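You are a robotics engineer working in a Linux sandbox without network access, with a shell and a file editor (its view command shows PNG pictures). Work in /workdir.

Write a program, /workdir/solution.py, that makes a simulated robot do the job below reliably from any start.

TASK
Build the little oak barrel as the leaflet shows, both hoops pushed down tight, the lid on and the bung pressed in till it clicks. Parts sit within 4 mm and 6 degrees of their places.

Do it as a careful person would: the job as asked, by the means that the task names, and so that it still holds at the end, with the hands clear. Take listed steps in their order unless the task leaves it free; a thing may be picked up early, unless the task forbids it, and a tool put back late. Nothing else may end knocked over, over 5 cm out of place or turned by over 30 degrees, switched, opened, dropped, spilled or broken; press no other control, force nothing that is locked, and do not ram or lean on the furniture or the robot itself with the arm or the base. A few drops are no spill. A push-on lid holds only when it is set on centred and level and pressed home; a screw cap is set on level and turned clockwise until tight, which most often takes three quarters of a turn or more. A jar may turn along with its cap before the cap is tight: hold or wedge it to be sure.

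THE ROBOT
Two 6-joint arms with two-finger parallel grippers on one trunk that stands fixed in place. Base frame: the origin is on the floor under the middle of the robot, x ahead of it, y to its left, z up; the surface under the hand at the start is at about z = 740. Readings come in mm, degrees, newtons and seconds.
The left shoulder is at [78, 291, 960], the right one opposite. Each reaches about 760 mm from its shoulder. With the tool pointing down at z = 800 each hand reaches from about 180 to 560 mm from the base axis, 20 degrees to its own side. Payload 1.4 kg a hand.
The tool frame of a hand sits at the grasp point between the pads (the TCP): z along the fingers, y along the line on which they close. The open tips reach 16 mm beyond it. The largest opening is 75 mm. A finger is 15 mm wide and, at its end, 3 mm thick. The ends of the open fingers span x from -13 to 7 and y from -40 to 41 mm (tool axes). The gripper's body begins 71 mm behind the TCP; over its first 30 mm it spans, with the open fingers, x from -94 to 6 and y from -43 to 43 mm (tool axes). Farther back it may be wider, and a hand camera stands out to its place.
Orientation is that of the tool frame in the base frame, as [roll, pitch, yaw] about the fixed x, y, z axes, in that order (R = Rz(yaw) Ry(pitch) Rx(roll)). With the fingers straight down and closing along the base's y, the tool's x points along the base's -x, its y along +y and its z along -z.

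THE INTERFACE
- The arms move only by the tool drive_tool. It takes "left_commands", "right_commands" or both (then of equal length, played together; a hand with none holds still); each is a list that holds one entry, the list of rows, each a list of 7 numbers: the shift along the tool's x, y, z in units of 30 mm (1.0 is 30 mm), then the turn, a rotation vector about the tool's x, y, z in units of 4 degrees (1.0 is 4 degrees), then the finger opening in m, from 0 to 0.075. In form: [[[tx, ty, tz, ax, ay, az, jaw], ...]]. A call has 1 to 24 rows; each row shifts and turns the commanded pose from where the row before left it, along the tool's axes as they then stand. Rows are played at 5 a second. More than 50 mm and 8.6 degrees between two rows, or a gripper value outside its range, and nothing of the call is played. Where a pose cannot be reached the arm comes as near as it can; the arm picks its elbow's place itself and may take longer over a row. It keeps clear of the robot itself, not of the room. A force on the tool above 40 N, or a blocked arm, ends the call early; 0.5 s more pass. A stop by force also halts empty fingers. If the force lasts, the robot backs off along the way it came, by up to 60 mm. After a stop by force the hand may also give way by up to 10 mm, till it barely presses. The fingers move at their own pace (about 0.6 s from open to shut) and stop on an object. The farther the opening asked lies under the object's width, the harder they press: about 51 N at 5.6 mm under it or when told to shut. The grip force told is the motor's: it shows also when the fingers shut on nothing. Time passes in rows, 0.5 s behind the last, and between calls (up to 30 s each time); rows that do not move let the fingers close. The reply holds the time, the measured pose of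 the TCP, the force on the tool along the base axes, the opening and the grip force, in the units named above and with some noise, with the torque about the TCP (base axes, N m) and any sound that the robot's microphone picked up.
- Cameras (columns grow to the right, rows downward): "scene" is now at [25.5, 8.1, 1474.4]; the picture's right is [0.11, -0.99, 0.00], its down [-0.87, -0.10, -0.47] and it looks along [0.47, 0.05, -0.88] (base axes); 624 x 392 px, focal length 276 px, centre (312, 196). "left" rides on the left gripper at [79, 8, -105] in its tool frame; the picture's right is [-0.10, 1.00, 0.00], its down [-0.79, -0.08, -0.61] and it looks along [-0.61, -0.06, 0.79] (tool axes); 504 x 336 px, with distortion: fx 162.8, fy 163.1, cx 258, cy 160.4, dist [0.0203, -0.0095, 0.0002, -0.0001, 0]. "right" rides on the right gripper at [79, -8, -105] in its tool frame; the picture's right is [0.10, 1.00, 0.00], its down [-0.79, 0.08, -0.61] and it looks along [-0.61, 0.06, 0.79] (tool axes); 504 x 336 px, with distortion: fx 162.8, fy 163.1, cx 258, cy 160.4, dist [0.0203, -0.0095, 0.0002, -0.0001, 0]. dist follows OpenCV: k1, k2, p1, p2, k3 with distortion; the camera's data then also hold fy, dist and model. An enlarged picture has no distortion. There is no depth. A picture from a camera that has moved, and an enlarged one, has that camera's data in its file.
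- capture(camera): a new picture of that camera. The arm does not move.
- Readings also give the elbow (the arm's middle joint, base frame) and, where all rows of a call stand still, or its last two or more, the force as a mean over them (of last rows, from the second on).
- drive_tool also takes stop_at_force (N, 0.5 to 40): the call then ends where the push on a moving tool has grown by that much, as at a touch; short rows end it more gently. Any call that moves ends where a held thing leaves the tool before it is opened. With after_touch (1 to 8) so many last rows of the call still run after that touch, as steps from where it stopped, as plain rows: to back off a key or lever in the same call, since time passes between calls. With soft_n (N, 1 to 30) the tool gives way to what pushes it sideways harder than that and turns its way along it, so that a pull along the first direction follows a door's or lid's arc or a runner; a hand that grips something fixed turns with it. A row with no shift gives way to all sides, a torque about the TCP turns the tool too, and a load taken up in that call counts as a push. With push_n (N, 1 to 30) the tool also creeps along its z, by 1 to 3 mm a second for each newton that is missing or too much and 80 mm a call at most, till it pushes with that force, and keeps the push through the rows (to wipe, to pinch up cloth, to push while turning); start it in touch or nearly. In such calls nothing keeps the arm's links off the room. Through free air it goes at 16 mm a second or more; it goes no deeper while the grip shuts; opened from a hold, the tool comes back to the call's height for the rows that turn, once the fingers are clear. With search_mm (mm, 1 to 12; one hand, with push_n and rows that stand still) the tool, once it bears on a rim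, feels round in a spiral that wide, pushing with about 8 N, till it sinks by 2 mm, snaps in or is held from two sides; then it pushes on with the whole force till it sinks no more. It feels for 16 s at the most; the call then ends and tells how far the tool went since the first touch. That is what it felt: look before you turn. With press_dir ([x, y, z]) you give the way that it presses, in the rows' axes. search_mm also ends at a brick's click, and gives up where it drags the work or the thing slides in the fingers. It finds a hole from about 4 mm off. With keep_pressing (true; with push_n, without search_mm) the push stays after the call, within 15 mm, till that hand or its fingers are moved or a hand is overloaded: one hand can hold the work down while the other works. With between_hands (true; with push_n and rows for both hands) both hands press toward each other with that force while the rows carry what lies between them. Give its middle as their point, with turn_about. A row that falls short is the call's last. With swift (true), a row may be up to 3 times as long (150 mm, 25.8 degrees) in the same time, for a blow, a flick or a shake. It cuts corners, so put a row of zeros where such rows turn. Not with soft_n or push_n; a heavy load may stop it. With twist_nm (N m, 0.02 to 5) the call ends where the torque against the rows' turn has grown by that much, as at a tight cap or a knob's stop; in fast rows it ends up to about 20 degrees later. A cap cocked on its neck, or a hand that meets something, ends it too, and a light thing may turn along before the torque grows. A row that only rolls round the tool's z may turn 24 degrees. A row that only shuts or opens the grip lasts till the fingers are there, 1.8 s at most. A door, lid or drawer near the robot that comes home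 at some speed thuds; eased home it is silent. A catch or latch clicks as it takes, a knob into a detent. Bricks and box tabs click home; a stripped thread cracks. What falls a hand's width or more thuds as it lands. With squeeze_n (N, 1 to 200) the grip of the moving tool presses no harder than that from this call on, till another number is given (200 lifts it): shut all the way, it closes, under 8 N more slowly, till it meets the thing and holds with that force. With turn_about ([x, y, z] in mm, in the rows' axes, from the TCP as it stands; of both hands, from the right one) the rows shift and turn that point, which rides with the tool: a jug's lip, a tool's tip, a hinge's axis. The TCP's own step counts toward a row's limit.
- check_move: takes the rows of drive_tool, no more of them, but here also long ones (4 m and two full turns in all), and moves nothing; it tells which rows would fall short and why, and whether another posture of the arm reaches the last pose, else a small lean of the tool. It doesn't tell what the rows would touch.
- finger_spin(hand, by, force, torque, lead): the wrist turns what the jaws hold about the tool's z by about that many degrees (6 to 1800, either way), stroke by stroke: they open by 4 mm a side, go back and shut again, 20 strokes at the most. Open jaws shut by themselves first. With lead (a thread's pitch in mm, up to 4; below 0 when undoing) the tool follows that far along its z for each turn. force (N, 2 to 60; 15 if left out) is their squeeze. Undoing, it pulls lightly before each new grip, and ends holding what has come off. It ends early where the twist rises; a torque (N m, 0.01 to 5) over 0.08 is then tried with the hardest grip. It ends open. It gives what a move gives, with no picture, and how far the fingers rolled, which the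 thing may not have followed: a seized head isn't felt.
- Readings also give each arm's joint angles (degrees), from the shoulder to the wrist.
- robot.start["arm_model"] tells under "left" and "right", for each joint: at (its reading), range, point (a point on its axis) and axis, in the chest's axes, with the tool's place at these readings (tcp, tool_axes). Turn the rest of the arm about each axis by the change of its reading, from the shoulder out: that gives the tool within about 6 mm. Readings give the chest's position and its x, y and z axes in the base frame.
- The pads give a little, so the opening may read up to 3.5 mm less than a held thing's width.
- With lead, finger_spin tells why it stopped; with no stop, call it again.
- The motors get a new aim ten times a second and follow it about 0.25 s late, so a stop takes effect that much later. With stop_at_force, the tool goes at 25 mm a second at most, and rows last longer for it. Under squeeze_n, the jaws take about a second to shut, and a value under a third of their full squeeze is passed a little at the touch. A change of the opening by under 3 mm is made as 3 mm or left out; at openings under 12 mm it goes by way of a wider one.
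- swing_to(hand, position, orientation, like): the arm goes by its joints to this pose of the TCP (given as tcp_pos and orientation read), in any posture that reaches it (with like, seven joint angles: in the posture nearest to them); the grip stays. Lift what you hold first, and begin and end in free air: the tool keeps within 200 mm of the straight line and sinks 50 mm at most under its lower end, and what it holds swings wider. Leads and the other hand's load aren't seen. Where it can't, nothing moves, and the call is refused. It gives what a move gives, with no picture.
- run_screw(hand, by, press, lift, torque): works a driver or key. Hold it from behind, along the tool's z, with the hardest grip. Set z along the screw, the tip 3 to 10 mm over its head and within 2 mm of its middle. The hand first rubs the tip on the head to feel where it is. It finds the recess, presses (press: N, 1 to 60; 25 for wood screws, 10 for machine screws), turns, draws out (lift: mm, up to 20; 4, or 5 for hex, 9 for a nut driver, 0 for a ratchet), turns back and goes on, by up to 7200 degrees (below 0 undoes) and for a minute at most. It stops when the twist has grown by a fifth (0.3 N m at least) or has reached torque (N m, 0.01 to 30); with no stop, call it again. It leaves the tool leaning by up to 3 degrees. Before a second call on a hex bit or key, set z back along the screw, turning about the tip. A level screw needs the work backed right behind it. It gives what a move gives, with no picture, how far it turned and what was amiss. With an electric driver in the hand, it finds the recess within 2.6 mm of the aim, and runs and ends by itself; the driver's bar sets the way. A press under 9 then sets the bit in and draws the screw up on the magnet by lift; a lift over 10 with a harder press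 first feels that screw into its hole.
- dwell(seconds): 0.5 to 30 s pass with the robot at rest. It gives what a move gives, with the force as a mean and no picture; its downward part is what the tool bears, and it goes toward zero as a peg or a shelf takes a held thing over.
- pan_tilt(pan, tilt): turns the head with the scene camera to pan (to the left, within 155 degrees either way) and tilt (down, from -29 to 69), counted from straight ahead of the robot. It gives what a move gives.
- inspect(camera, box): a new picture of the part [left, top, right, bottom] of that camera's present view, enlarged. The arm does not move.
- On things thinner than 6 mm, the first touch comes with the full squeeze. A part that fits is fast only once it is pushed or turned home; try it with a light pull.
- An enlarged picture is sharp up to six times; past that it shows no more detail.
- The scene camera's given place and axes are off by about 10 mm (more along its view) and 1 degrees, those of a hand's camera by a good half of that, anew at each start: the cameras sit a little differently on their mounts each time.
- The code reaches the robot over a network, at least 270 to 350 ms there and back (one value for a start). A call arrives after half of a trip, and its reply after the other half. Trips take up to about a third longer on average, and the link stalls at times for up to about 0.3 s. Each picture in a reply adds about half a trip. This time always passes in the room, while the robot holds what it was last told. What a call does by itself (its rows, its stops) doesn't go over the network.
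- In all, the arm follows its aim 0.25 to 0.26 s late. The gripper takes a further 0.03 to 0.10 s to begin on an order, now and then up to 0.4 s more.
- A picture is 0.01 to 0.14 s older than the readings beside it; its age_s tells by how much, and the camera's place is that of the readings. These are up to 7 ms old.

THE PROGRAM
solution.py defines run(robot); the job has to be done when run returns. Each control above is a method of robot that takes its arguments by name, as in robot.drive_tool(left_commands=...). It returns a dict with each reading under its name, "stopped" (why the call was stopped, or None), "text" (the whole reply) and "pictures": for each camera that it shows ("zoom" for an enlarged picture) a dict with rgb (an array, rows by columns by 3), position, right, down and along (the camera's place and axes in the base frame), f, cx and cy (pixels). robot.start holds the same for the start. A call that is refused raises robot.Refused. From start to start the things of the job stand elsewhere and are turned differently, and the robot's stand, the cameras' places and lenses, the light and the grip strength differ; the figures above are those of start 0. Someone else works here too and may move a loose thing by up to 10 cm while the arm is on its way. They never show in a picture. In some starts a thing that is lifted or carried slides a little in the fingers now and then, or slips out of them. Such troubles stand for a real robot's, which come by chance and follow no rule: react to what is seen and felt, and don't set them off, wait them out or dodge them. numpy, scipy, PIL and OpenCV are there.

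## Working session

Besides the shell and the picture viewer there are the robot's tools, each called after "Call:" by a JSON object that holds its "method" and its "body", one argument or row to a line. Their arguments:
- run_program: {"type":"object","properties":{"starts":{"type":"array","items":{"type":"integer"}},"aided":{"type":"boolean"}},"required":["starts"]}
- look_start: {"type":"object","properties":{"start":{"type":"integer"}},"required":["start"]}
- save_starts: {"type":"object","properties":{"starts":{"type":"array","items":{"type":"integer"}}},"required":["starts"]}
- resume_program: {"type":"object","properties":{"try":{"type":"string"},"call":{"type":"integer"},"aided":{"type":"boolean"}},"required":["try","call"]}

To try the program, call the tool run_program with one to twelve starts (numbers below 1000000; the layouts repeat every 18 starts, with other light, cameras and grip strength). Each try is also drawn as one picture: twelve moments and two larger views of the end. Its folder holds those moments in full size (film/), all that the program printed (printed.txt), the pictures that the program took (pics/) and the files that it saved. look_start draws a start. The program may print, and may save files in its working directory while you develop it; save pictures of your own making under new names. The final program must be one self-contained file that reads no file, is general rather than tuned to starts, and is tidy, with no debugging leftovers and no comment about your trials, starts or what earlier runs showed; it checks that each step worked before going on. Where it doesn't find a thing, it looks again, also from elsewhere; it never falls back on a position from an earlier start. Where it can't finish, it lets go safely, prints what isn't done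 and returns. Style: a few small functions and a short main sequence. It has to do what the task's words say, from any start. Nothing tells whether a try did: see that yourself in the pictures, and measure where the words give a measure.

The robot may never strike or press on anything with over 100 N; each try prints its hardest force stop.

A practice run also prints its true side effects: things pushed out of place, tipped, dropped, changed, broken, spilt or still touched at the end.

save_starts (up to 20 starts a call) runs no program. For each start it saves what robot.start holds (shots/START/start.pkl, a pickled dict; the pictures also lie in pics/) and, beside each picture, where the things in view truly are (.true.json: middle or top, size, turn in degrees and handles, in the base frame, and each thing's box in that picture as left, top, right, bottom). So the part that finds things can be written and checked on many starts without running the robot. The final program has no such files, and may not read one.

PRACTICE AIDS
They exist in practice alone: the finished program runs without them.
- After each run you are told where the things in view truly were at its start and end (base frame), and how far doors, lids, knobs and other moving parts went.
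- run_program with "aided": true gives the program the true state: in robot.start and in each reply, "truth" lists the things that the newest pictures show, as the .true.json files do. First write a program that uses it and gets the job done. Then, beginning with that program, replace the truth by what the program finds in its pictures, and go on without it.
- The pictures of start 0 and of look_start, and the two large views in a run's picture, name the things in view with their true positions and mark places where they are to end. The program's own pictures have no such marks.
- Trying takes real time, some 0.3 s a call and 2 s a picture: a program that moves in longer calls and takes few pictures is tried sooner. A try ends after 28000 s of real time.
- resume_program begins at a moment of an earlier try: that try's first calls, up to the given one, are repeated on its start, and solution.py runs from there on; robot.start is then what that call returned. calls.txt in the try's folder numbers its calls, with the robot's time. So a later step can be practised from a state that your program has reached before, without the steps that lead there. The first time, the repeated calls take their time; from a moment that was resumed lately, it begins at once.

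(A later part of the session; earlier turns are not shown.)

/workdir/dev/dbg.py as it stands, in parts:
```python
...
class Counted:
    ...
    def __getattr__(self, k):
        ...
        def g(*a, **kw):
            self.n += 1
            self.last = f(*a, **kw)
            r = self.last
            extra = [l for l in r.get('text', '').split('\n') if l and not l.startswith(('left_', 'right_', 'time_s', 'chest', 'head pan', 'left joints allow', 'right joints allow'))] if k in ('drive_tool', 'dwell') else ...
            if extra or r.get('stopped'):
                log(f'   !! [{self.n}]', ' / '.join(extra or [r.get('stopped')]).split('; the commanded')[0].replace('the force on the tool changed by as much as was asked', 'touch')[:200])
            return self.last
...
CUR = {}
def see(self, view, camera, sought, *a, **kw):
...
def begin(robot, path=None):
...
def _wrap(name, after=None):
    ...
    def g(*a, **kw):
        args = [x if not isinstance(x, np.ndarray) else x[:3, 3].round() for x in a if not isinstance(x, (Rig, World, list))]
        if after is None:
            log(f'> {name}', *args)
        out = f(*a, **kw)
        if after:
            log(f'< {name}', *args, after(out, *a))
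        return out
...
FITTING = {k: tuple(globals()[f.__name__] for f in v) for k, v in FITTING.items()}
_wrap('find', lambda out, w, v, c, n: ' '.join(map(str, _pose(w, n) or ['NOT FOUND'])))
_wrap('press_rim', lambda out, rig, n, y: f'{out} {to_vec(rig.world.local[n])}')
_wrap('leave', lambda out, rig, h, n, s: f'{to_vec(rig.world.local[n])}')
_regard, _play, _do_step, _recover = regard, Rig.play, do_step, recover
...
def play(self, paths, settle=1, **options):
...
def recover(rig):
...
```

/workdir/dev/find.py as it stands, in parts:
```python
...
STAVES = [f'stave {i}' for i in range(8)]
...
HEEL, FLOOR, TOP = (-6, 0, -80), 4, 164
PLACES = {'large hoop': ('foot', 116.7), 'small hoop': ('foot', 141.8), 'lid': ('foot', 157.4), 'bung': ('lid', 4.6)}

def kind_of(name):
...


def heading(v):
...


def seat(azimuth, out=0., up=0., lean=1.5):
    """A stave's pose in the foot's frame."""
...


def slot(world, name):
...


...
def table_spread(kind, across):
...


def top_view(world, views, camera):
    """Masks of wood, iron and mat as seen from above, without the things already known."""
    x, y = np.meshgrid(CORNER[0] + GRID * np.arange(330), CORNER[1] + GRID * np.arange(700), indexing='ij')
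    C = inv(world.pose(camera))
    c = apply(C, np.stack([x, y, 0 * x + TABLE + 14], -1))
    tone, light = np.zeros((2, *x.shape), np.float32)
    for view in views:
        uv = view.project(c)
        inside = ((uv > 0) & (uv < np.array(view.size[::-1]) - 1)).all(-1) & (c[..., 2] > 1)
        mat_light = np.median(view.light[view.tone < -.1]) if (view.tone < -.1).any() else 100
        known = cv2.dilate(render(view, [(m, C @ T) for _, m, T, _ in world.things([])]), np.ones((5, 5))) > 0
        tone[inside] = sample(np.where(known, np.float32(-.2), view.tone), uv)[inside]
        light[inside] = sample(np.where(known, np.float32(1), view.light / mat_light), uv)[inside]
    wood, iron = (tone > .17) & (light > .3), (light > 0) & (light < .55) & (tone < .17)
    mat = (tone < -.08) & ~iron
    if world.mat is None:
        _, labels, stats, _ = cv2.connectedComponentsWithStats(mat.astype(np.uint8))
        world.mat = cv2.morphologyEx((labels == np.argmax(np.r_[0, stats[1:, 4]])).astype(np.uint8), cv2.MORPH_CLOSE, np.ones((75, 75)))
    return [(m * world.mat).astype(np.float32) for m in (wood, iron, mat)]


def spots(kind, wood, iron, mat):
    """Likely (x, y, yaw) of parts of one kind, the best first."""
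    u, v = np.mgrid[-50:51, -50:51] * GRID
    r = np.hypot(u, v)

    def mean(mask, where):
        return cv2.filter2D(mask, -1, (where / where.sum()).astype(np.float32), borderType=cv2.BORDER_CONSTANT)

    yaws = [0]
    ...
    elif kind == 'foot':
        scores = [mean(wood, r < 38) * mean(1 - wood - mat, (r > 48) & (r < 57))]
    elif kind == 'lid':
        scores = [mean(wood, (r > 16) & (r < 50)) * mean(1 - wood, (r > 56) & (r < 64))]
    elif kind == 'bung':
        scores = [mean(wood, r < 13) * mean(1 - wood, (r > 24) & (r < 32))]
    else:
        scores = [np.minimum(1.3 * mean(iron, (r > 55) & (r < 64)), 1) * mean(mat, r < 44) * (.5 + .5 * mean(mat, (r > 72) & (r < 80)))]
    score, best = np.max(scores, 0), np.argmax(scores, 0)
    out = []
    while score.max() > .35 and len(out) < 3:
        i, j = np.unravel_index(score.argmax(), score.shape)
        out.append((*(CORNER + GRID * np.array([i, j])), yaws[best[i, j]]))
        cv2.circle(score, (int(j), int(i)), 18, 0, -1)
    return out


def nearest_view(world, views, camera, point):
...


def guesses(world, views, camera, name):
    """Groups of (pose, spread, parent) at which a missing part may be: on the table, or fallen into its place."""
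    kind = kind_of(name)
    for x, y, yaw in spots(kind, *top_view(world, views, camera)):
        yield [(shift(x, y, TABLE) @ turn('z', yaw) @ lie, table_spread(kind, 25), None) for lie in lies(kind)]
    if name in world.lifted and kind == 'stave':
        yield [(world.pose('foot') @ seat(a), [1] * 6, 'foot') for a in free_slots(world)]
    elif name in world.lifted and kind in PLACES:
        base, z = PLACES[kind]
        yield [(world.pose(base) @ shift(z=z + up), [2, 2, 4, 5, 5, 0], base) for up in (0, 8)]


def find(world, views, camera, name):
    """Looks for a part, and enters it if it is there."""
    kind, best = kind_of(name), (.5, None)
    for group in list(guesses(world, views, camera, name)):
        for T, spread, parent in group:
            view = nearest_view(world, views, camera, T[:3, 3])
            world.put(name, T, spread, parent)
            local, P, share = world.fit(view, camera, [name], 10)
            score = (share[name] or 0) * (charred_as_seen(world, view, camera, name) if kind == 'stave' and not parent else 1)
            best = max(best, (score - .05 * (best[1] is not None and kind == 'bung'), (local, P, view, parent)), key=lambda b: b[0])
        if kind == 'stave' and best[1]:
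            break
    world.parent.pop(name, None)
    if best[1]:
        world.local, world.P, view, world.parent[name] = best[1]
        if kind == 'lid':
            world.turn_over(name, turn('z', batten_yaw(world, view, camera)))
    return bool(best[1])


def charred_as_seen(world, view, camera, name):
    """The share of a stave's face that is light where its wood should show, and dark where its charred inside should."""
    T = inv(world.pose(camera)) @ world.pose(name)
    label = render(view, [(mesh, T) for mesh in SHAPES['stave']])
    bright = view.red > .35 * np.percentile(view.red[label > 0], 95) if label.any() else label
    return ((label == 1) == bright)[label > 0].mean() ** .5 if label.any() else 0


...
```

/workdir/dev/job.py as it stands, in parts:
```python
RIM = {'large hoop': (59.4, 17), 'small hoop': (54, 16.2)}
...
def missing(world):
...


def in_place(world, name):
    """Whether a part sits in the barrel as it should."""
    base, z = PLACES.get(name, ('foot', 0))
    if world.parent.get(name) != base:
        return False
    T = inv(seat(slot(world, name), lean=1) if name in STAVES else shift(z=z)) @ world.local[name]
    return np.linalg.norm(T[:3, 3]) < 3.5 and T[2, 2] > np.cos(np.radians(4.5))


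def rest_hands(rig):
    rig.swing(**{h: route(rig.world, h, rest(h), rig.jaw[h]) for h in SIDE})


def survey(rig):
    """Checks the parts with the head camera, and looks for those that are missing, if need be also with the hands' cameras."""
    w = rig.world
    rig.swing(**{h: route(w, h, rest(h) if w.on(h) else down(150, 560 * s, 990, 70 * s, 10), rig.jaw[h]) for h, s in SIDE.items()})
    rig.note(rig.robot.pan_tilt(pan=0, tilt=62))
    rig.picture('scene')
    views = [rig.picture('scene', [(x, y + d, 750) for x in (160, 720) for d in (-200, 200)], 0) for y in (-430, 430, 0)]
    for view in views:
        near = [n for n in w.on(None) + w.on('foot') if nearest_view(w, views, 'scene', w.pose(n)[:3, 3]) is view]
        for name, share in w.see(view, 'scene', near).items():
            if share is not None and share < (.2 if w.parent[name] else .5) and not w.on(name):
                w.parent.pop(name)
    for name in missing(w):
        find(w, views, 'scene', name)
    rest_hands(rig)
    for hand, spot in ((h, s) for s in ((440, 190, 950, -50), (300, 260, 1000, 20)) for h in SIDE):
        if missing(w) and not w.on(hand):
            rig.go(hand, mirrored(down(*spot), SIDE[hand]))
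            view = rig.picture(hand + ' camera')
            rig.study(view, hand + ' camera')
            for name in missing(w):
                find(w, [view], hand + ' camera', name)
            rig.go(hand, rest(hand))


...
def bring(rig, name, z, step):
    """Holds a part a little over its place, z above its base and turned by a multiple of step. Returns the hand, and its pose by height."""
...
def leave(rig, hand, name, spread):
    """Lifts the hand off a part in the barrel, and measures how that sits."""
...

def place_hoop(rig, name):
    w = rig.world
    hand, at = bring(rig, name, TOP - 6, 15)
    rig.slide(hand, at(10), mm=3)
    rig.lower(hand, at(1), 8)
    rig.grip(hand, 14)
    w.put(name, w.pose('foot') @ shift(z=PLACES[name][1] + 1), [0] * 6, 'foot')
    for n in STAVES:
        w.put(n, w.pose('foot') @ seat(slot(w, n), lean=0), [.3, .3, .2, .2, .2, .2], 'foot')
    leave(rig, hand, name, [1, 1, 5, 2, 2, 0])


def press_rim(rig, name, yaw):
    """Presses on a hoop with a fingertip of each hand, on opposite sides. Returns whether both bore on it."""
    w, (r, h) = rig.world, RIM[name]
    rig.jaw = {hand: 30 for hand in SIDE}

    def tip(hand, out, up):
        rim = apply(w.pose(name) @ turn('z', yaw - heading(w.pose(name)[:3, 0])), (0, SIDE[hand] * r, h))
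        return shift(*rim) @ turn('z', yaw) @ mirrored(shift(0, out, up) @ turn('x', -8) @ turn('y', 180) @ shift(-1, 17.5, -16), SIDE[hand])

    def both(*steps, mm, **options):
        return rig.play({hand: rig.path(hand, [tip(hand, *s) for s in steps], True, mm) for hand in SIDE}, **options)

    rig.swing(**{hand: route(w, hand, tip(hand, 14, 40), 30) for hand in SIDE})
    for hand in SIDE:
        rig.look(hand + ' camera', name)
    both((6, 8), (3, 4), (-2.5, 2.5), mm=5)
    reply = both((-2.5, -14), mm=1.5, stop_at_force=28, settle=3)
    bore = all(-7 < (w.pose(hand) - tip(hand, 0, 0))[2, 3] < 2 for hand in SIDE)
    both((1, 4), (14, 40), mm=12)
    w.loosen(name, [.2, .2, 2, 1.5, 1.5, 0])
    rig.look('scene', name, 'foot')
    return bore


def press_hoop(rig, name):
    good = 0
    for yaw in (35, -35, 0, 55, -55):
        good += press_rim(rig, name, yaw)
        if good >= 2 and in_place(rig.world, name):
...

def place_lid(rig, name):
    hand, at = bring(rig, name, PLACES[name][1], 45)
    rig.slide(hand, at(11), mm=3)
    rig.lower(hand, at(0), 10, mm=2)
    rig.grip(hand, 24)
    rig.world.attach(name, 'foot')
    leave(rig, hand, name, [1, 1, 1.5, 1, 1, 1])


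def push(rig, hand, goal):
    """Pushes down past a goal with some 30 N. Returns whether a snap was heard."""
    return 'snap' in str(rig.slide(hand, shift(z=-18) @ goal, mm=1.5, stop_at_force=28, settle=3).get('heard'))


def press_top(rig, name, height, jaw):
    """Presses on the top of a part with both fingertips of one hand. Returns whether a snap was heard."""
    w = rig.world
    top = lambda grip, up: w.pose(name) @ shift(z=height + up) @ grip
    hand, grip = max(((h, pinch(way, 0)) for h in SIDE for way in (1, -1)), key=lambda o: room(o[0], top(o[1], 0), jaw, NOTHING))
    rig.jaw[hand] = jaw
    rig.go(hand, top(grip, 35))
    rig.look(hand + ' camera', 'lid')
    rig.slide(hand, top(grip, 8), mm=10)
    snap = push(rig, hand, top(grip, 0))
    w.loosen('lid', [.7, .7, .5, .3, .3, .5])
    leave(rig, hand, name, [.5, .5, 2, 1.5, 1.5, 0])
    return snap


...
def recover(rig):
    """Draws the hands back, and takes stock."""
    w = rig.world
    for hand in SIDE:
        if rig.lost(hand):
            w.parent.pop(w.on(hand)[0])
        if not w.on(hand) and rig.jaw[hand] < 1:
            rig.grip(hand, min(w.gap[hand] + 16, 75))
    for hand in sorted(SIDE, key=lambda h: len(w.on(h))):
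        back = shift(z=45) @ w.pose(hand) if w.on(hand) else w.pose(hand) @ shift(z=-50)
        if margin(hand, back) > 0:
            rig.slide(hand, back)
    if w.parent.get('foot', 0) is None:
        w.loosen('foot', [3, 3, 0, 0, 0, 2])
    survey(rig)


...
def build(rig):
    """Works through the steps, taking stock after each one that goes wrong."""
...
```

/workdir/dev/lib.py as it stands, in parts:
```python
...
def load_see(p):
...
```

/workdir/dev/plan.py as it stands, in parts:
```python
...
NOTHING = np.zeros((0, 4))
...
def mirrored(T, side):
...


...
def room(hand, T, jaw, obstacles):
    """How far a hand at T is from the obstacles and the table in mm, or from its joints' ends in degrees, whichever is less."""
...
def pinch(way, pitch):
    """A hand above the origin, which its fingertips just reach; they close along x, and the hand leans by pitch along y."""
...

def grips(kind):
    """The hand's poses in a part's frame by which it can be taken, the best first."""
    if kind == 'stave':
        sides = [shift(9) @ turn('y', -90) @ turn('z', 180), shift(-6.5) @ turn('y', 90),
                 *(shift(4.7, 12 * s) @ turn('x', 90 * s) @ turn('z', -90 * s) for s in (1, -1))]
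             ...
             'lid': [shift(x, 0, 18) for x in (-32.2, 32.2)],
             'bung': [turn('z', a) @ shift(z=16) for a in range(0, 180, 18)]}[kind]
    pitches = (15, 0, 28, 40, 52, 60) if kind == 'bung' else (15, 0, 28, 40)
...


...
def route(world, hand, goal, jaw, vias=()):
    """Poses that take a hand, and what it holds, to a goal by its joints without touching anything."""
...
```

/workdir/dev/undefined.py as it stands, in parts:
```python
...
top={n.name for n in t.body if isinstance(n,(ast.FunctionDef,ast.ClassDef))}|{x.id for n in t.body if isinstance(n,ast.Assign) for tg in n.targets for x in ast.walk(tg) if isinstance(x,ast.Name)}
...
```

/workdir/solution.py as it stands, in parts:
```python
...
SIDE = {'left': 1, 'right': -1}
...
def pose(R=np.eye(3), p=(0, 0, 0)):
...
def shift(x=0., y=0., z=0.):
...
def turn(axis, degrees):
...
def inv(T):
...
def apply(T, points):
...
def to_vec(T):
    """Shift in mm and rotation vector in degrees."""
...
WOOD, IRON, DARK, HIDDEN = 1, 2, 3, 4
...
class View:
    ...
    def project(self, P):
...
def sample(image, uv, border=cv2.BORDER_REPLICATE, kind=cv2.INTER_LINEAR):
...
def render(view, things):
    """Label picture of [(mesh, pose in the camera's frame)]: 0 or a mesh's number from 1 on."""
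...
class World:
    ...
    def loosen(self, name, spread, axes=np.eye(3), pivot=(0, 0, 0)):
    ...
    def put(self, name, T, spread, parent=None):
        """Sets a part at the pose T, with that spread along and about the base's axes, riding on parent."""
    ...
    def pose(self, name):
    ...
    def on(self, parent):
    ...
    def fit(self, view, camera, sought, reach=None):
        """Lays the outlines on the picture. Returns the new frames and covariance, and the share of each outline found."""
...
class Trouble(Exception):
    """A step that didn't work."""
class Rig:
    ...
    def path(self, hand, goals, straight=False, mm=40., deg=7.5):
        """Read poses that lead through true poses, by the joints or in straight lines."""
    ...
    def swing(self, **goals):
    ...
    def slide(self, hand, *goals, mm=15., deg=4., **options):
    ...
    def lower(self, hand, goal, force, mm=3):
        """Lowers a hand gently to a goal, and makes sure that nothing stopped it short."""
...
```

View /tmp/m.png

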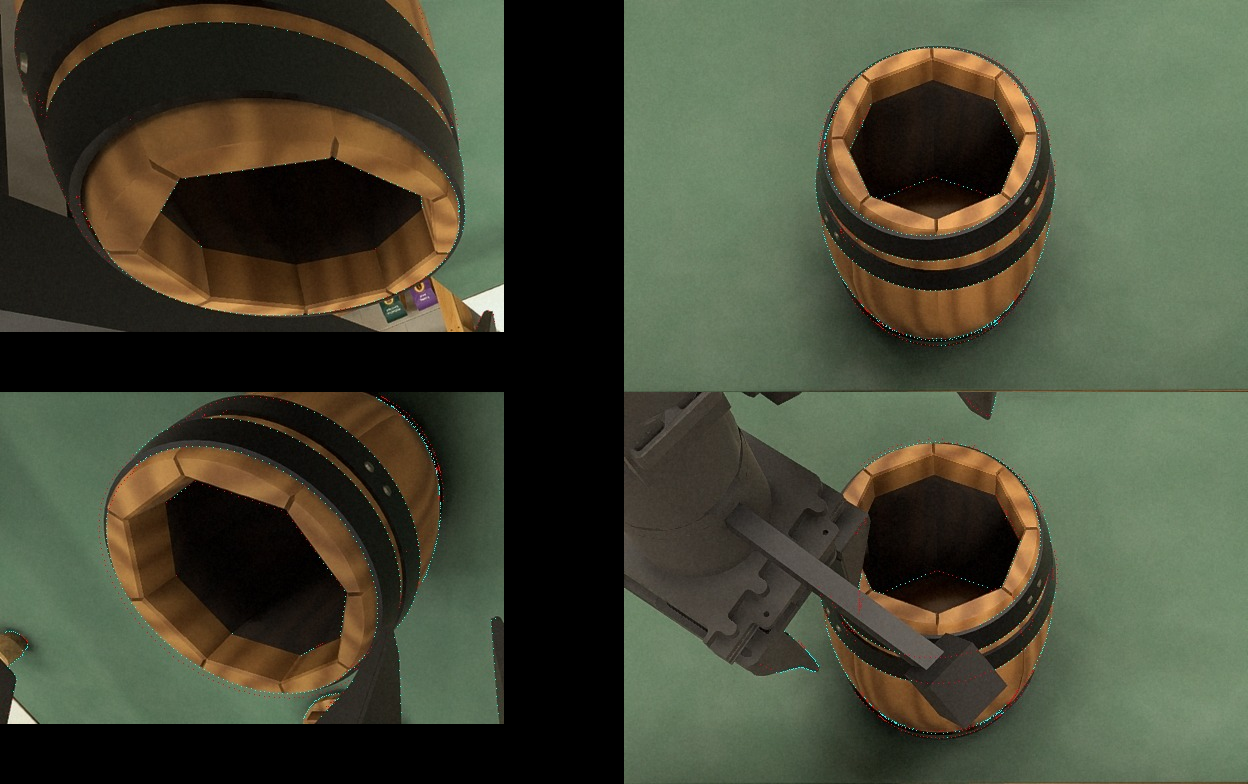

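```bash
cd /workdir/dev; python3 - <<'E'
s=open('job.py').read()
old=s[s.index("def place_hoop("):s.index("def place_lid(")]
new='''def place_hoop(rig, name):
    w = rig.world
    hand, at = bring(rig, name, TOP - (5 if name == 'large hoop' else 2.5), 15)
    rig.slide(hand, at(9), mm=3)
    rig.lower(hand, at(1), 8)
    rig.grip(hand, 12)
    w.put(name, w.pose('foot') @ shift(z=PLACES[name][1] + 1), [0] * 6, 'foot')
    for n in STAVES:
        w.put(n, w.pose('foot') @ seat(slot(w, n), lean=0), [.3, .3, .2, .2, .2, .2], 'foot')
    leave(rig, hand, name, [1, 1, 5, 3, 3, 0])


def press_rim(rig, name, yaw):
    """Presses a hoop toward its level seat with a fingertip of each hand, on opposite sides. Returns whether both bore on it."""
    w, (r, h) = rig.world, RIM[name]
    rig.jaw = {hand: 30 for hand in SIDE}

    def tip(hand, out, up, seated=False):
        T = w.pose('foot') @ shift(z=PLACES[name][1]) if seated else w.pose(name)
        rim = apply(T @ turn('z', yaw - heading(T[:3, 0])), (0, SIDE[hand] * r, h))
        return shift(*rim) @ turn('z', yaw) @ mirrored(shift(0, out, up) @ turn('x', -8) @ turn('y', 180) @ shift(-1, 17.5, -16), SIDE[hand])

    def both(*steps, mm, **options):
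        return rig.play({hand: rig.path(hand, [tip(hand, *s) for s in steps], True, mm) for hand in SIDE}, **options)

    def look():
        for hand in SIDE:
            rig.look(hand + ' camera', name)

    rig.swing(**{hand: route(w, hand, tip(hand, 12, 36), 30) for hand in SIDE})
    both((1.5, 9), mm=10)
    look()
    both((0, 6), mm=2)
    both((-.3, 2), (-.6, -1), (-2.5, -10, True), mm=1.5, stop_at_force=26, settle=3)
    bore = all((w.pose(hand) - tip(hand, 0, -7, True))[2, 3] > 0 > (w.pose(hand) - tip(hand, 0, 1))[2, 3] for hand in SIDE)
    both((2, 6), (12, 36), mm=12)
    w.loosen('foot', [2, 2, 0, 0, 0, 1.5])
    w.loosen(name, [.3, .3, 2, 2, 2, 0])
    look()
    return bore


def press_hoop(rig, name):
    w, good = rig.world, 0
    for k in range(5):
        level = tilt(w.local[name]) < 2.5
        if good >= 2 and level:
            break
        good += press_rim(rig, name, 35 * (-1) ** k if level else np.clip(heading(w.pose(name)[:3, 2]) % 180 - 90, -40, 40))
    rest_hands(rig)
    rig.look('scene', name, 'foot')
    if not good or not in_place(w, name):
        raise Trouble(f'the {name} is not tight')


'''
s=s.replace(old,new)
old=s[s.index("def in_place("):s.index("def rest_hands(")]
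new='''def tilt(T):
    return np.degrees(np.arccos(min(T[2, 2], 1)))


def in_place(world, name):
    """Whether a part sits in the barrel as it should."""
    base, z = PLACES.get(name, ('foot', 0))
    if world.parent.get(name) != base:
        return False
    T = inv(seat(slot(world, name)) if name in STAVES else shift(z=z)) @ world.local[name]
    return np.linalg.norm(T[:3, 3]) < (4.5 if name in STAVES else 3.5) and tilt(T) < 4.5


'''
s=s.replace(old,new)
s=s.replace("""    hand, grip = max(((h, pinch(way, 0)) for h in SIDE for way in (1, -1)), key=lambda o: room(o[0], top(o[1], 0), jaw, NOTHING))
""","""    options = [(h, pinch(way, pitch)) for pitch in (0, 12, 24) for h in SIDE for way in (1, -1)]
    hand, grip = max(options, key=lambda o: min(15, *(room(o[0], top(o[1], up), jaw, NOTHING) for up in (0, 45))))
""")
s=s.replace("shift(z=-18) @ goal, mm=1.5","shift(z=-15) @ goal, mm=1.5")
old=s[s.index("    for view in views:\n        near"):s.index("    for name in missing(w):\n        find(w, views")]
new='''    if w.on('foot'):
        follow_barrel(w, views[-1])
    loose = w.on(None) + w.on('foot') * ('large hoop' not in w.on('foot'))
    for view in views:
        near = [n for n in loose if nearest_view(w, views, 'scene', w.pose(n)[:3, 3]) is view]
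        for name, share in w.see(view, 'scene', near).items():
            if share is not None and share < (.2 if w.parent[name] else .5) and not w.on(name):
                w.parent.pop(name)
'''
s=s.replace(old,new)
s=s.replace("""    if w.parent.get('foot', 0) is None:
        w.loosen('foot', [3, 3, 0, 0, 0, 2])
    survey(rig)""","    survey(rig)")
open('job.py','w').write(s)

s=open('find.py').read()
s=s.replace("def charred_as_seen(",'''def follow_barrel(world, view):
    """Finds the barrel again in the head camera's picture, in case it has been pushed."""
    names, T, C = ['foot', *world.on('foot')], world.pose('foot'), inv(world.pose('scene'))
    things = world.things(names)
    label = render(view, [(mesh, C @ P) for _, mesh, P, _ in things])
    own, wood = (np.array([0] + [test(name, mesh) for name, mesh, _, _ in things], np.float32)[label]
                 for test in (lambda n, m: n in names, lambda n, m: n in names and m.material == WOOD))
    rim = cv2.dilate(own, np.ones((9, 9))) - own
    rows, columns = cv2.boundingRect(rim.astype(np.uint8))[1::2], cv2.boundingRect(rim.astype(np.uint8))[::2]
    pattern = (wood / wood.sum() - rim / rim.sum())[rows[0]:sum(rows), columns[0]:sum(columns)]
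    seen = cv2.matchTemplate((view.tone > .17).astype(np.float32), pattern, cv2.TM_CCORR)
    moves = np.c_[np.mgrid[-110:111:3, -110:111:3].reshape(2, -1).T, np.zeros(74 ** 2)]
    middle = apply(T, (0, 0, 70))
    uv = view.project(apply(C, middle + moves)) - view.project(apply(C, middle)) + (columns[0], rows[0])
    best = (-1, None)
    for move in (np.zeros(3), moves[np.argmax(sample(seen, uv, cv2.BORDER_CONSTANT))]):
        for yaw in (0, -12, 12):
            world.put('foot', shift(*move) @ T @ turn('z', yaw), table_spread('foot', 10))
            local, P, share = world.fit(view, 'scene', names, 8)
            best = max(best, (np.mean([s or 0 for s in share.values()]) - abs(yaw) / 300, (local, P)), key=lambda b: b[0])
    world.local, world.P = best[1]


def charred_as_seen(''')
s=s.replace("""    for x, y, yaw in spots(kind, *top_view(world, views, camera)):
""","""    for x, y, yaw in spots(kind, *top_view(world, views, camera), world.mat):
""")
s=s.replace("def spots(kind, wood, iron, mat):","def spots(kind, wood, iron, mat, area):")
s=s.replace("score, best = np.max(scores, 0), np.argmax(scores, 0)","score, best = np.max(scores, 0) * cv2.erode(area, np.ones((17, 17)), borderValue=0), np.argmax(scores, 0)")
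s=s.replace("kind, best = kind_of(name), (.5, None)","kind, best = kind_of(name), (.55, None)")
s=s.replace("'lid': ('foot', 157.4)","'lid': ('foot', 157.9)")
s=s.replace("    world.parent.pop(name, None)\n    if best[1]:","    world.parent.pop(name, None)\n    world.score = best[0]\n    if best[1]:")
open('find.py','w').write(s)
s=open('plan.py').read()
s=s.replace("turn('z', a) @ shift(z=16) for a","turn('z', a) @ shift(z=17) for a")
open('plan.py','w').write(s)
s=open('dbg.py').read()
s=s.replace("'right joints allow')","'right joints allow', 'stops so far')")
s=s.replace("lambda out, w, v, c, n: ' '.join","lambda out, w, v, c, n: f'{w.score:.2f} ' + ' '.join")
s=s.replace("_wrap('leave'","_wrap('follow_barrel', lambda out, w, v: f'{to_vec(w.pose(\"foot\"))}')\n_wrap('insert', lambda out, rig, n, a: f'{to_vec(inv(seat(a)) @ rig.world.local[n])}')\n_wrap('leave'")
s=s.replace("if not isinstance(x, (Rig, World, list))","if not isinstance(x, (Rig, World, list, View))")
open('dbg.py','w').write(s)
E
cat > res.sh <<'E'
#!/bin/bash
# res.sh run ck [stop condition]
cd /workdir/dev
cat > /workdir/dev/resume_main.py <<EOF

def run(robot):
    rig = begin(robot, '/workdir/runs/$1/ck_$2.pkl')
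    CUR['keep'] = True
    global undone
    full = undone
    undone = lambda rig: [] if ${3:-False} else full(rig)
    if '$2'.startswith('t'):
        recover(rig)
    build(rig)
    print(full(rig))
EOF
./mk.sh resume_main.py; python3 undefined.py ../solution.py
E
chmod +x res.sh
cat > t16.py <<'E'
from lib import *
import copy
w,view,_,_=load_see('../runs/022_start1/pic428.pkl')
T=w.pose('foot'); print(to_vec(T))
for d in ((0,0,0),(60,-70,10),(-50,80,-8)):
    v=copy.deepcopy(w); v.local['foot']=shift(d[0],d[1])@T@turn('z',d[2])
    t=time.time(); follow_barrel(v,view); print(to_vec(v.pose('foot')),time.time()-t,{k:round(x or 0,2) for k,x in v.see(view,'scene',v.on('foot')).items()})
w,view,_,_=load_see('../runs/017_start4/see297.pkl')
T=w.pose('foot'); print(to_vec(T))
for d in ((0,0,0),(60,-70,10),(-50,80,-8)):
    v=copy.deepcopy(w); v.local['foot']=shift(d[0],d[1])@T@turn('z',d[2])
    t=time.time(); follow_barrel(v,view); print(to_vec(v.pose('foot')),time.time()-t,{k:round(x or 0,2) for k,x in v.see(view,'scene',v.on('foot')).items()})
E
python3 t16.py 2>&1 | sed 's/np.float64//g; s/stave /s/g'; ./res.sh 022_start0 366 "'small hoop' in rig.pressed"
```

```text
[330.29  -0.16 739.18   0.06  -0.11  22.31]
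[331.18  -3.74 739.01   0.35  -0.08  23.63] 0.6267921924591064 {'large hoop': (0.74), 'small hoop': (0.69), 's0': (1.0), 's1': (0.85), 's3': (0.28), 's4': (0.27), 's5': (0.69), 's6': (0.89), 's7': (0.79), 's2': (0.94)}
[331.17  -3.81 739.03   0.28  -0.07  29.58] 0.6015634536743164 {'large hoop': (0.78), 'small hoop': (0.7), 's0': (0.95), 's1': (0.66), 's3': (0.39), 's4': (0.21), 's5': (0.77), 's6': (0.79), 's7': (0.86), 's2': (0.96)}
[331.29  -4.15 739.05   0.29  -0.09  20.43] 0.6231858730316162 {'large hoop': (0.79), 'small hoop': (0.69), 's0': (1.0), 's1': (0.7), 's3': (0.23), 's4': (0.37), 's5': (0.77), 's6': (0.87), 's7': (0.74), 's2': (1.0)}
[330.94  -0.99 739.31   0.06  -0.06  22.61]
[330.48  -1.24 739.28   0.01  -0.08  22.88] 0.5953283309936523 {'s0': (0.82), 's1': (1.0), 's2': (0.93), 's3': (0.92), 's4': (0.94), 's5': (0.96), 's6': (0.9)}
[330.39  -1.44 739.29   0.    -0.07  23.5 ] 0.6047909259796143 {'s0': (0.79), 's1': (1.0), 's2': (0.93), 's3': (0.9), 's4': (0.94), 's5': (0.94), 's6': (0.94)}
[330.43  -1.39 739.28   0.01  -0.08  23.04] 0.49248385429382324 {'s0': (0.77), 's1': (1.0), 's2': (0.95), 's3': (0.92), 's4': (0.92), 's5': (0.94), 's6': (0.9)}
undefined set()
unused {'run', 'let_go', 'calibrate'}
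```

Call:
{"method": "resume_program", "body": {
  "try": "022_start0",
  "call": 366
}}

```text
start 0: the program ran to its end; ended at 725 s after 49 calls; force stops 0; side effects: none; picture: runs/023_start0/film.png
truly, at the start (base frame, mm): barrel foot middle [521.0, 122.0, 752.0], turned 107.0 degrees; oak stave middle [401.0, -5.0, 751.0], turned -153.0 degrees; oak stave middle [416.0, -94.0, 751.0], turned -151.0 degrees; oak stave middle [432.0, -176.0, 751.0], turned -178.0 degrees; oak stave middle [344.0, -257.0, 751.0], turned 152.0 degrees; oak stave middle [378.0, 261.0, 751.0], turned -160.0 degrees; oak stave middle [381.0, 339.0, 751.0], turned -146.0 degrees; oak stave middle [393.0, 419.0, 751.0], turned 120.0 degrees; oak stave middle [417.0, 540.0, 751.0], turned 150.0 degrees; large hoop middle [560.0, 312.0, 748.0], turned 173.0 degrees; small hoop middle [626.0, 507.0, 748.0], turned 6.0 degrees; barrel lid middle [570.0, -55.0, 755.0], turned 2.0 degrees; cork bung middle [462.0, -398.0, 755.0], turned 97.0 degrees
truly, at the end (base frame, mm): barrel foot middle [326.0, 10.0, 752.0], turned 114.0 degrees; oak stave middle [277.0, -11.0, 824.0], turned -156.0 degrees; oak stave middle [306.0, -39.0, 824.0], turned -111.0 degrees; oak stave middle [374.0, -9.0, 824.0], turned -21.0 degrees; oak stave middle [347.0, -38.0, 824.0], turned -66.0 degrees; oak stave middle [374.0, 32.0, 824.0], turned 24.0 degrees; oak stave middle [344.0, 59.0, 824.0], turned 69.0 degrees; oak stave middle [304.0, 58.0, 824.0], turned 114.0 degrees; oak stave middle [276.0, 29.0, 824.0], turned 159.0 degrees; large hoop middle [325.0, 10.0, 865.0], turned 121.0 degrees; small hoop middle [325.0, 10.0, 889.0], turned -105.0 degrees;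 barrel lid middle [570.0, -55.0, 755.0], turned 2.0 degrees; cork bung middle [462.0, -398.0, 755.0], turned 97.0 degrees; folded teal t-shirt middle [453.0, -631.0, 771.0], turned -89.0 degrees; folded teal t-shirt middle [444.0, -628.0, 750.0], turned -91.0 degrees
['lid', 'bung']
```

```bash
cd /workdir; ls; ls dev; wc -l dev/*.py; tail -40 runs/023_start0/log.txt; df -h . | tail -1
```

```text
dev
mont.py
pics
runs
shots
solution.py
start0
c1.py
c2.py
c3.py
c4.py
cal4.pkl
col.py
core.py
dbg.py
e1.py
e10.py
e11.py
e2.py
e3.py
e4.py
e5.py
e6.py
e7.py
e8.py
e9.py
f1.py
f2.py
find.py
full.py
h1.py
h2.py
h3.py
h4.py
hull.py
job.py
kin0.py
lib.py
main.py
mk.sh
move0.py
off.py
old
parts.py
plan.py
res.sh
resume_main.py
rig.py
s1.py
s2.py
s3.py
shape.py
t1.py
t10.py
t11.py
t12.py
t13.py
t14.py
t15.py
t16.py
t2.py
t3.py
t4.py
t5.py
t6.py
t7.py
t8.py
t9.py
undefined.py
vis.py
w4.pkl
world.py
    33 dev/c1.py
    25 dev/c2.py
    22 dev/c3.py
    13 dev/c4.py
    14 dev/col.py
   106 dev/core.py
   161 dev/dbg.py
    32 dev/e1.py
    10 dev/e10.py
    14 dev/e11.py
    26 dev/e2.py
    12 dev/e3.py
    12 dev/e4.py
     8 dev/e5.py
    15 dev/e6.py
    13 dev/e7.py
    10 dev/e8.py
     7 dev/e9.py
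    14 dev/f1.py
    38 dev/f2.py
   174 dev/find.py
    13 dev/full.py
    22 dev/h1.py
    14 dev/h2.py
    16 dev/h3.py
    22 dev/h4.py
    30 dev/hull.py
   426 dev/job.py
    34 dev/kin0.py
    32 dev/lib.py
    13 dev/main.py
   105 dev/move0.py
     5 dev/off.py
    44 dev/parts.py
   196 dev/plan.py
    11 dev/resume_main.py
   107 dev/rig.py
    10 dev/s1.py
    18 dev/s2.py
    24 dev/s3.py
    55 dev/shape.py
     7 dev/t1.py
    15 dev/t10.py
    19 dev/t11.py
     5 dev/t12.py
    39 dev/t13.py
    12 dev/t14.py
    31 dev/t15.py
    12 dev/t16.py
    18 dev/t2.py
     7 dev/t3.py
    29 dev/t4.py
    14 dev/t5.py
    25 dev/t6.py
    11 dev/t7.py
    11 dev/t8.py
     5 dev/t9.py
    13 dev/undefined.py
   126 dev/vis.py
   185 dev/world.py
  2540 total
> take small hoop left [-32.  43.  23.]
  [368] left camera: small 88
  [370] left camera: small 90, left 100
    [371] left [611.5 542.6 762.1] short [ 0.9 -1.1 -0.6] F [-1.4, -0.6, 1.3] gap 26.2
    [372] left [611.3 543.1 762.3] short  F [-0.1, 0.5, 1.5] gap 1.9
  [374] left camera: small 100
  [376] left camera: lid 99, large 72, small 86, s1 89, s3 96, s4 81, s6 90, s7 97, bung 69
  [377] scene: foot 50, lid 100, large 73, small 64, s0 72, s1 100, s2 83, s3 100, s4 89, s5 88, s6 70, s7 72
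  [379] left camera: lid 98, large 76, small 86, s0 62, s3 88, s4 78, s6 85, s7 100, bung 52
    [381] left [383.   14.3 923.1] short [ 0.  -0.4  1. ] F [0.0, -0.2, 0.1] gap 1.9
    [382] left [384.6  13.5 923.6] short  F [-0.5, -0.2, 0.1] gap 11.9
  [384] left camera: large 39, small 80, s0 22, s1 82, s2 28, s3 73, s4 78, s5 94, s6 65, s7 88
  [386] scene: foot 33, large 84, small 52, s0 72, s1 100, s2 72, s3 72, s4 85, s5 64, s6 54, s7 48
< leave left small hoop [ -0.6  -0.3 141.8  -0.3   0.6   0. ]
== small hoop [386] t=672.4
> press_hoop small hoop
  [389] left camera: foot 49, lid 100, large 75, small 44, s0 75, s2 90, s3 100, s5 95, s6 85, s7 81, left 95, right 80
  [390] right camera: foot 26/3, large 44, small 49, s0 86, s2 78, s4 100, s5 92, s6 100, s7 95, right 97
   !! [392] stopped in row 13 (left hand): touch
    [392] left [287.4  62.1 912.2] short [-3.2  1.6 11.8] F [-1.5, 3.0, 3.4] gap 29.9
    [392] right [372.4 -58.3 911.4] short [ 0.5 -2.8 10.8] F [-0.8, -2.1, 2.1] gap 30.5
  [394] left camera: foot 61, lid 100, large 87, small 80, s0 57, s2 64, s3 92, s4 91, s5 95, s6 85, s7 77, left 100, right 94
  [395] right camera: foot 21, large 8, small 49, s0 94, s1 45, s2 45, s3 14, s4 100, s5 95, s6 100, s7 95, right 93
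< press_rim small hoop 35 False [  0.2  -0.3 142.6  -0.5  -1.    0. ]
  [398] left camera: foot 68/3, lid 94/3, large 93, small 87, s0 100, s1 83, s2 100, s3 65, s4 91, s5 100, s6 75, s7 45, left 95, right 82
  [399] right camera: foot 52, large 29, small 60, s0 42, s1 0, s2 89, s3 28, s4 89, s6 66, s7 52, right 100
   !! [401] stopped in row 15 (right hand): touch
    [401] left [373.4  62.1 913. ] short [ 1.   3.1 12.1] F [0.9, 1.1, 4.1] gap 29.9
    [401] right [288.1 -58.6 910.5] short [-2.7 -1.6 10.2] F [0.3, -2.2, 6.0] gap 30.5
  [403] left camera: foot 64, lid 96, large 96, small 90, s0 100, s1 90, s2 95, s3 95, s4 81, s5 95, s6 68, s7 68, left 98
  [404] right camera: foot 49, lid 47, large 25, small 66, s0 51, s1 16, s2 83, s3 89, s4 95, s5 32, s6 88, s7 67, right 95
< press_rim small hoop -35 True [  0.1  -0.5 143.4  -1.9  -0.1  -0. ]
  [407] left camera: foot 54, lid 100, large 75, small 60, s0 85, s2 78, s3 93, s4 83, s5 95, s6 88, s7 77, left 92, right 74
  [408] right camera: foot 41/3, large 35, small 48, s0 90, s1 43, s2 67, s3 8, s4 100, s5 89, s6 100, s7 90, right 98
    [410] left [287.7  62.8 908.5] short [-3.3  2.3  8.1] F [-0.5, 7.0, 22.8] gap 29.6
    [410] right [372.6 -57.5 909.6] short [ 0.3 -1.8  9. ] F [4.2, -2.6, 17.3] gap 30.4
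  [412] left camera: foot 52, lid 100, large 86, small 81, s0 62, s2 76, s3 100, s4 89, s5 95, s6 84, s7 79, left 98, right 95
  [413] right camera: foot 43, large 34, small 48, s0 85, s1 54, s2 33, s3 18, s4 100, s5 89, s6 100, s7 95, right 94
< press_rim small hoop 35 True [  0.3  -0.4 142.2  -0.9  -1.2   0. ]
  [415] scene: foot 30, large 78, small 58, s0 58, s1 95, s2 73, s3 68, s4 67, s5 72, s6 68, s7 27
/dev/vda        252G  2.9G   79G   4% /
```

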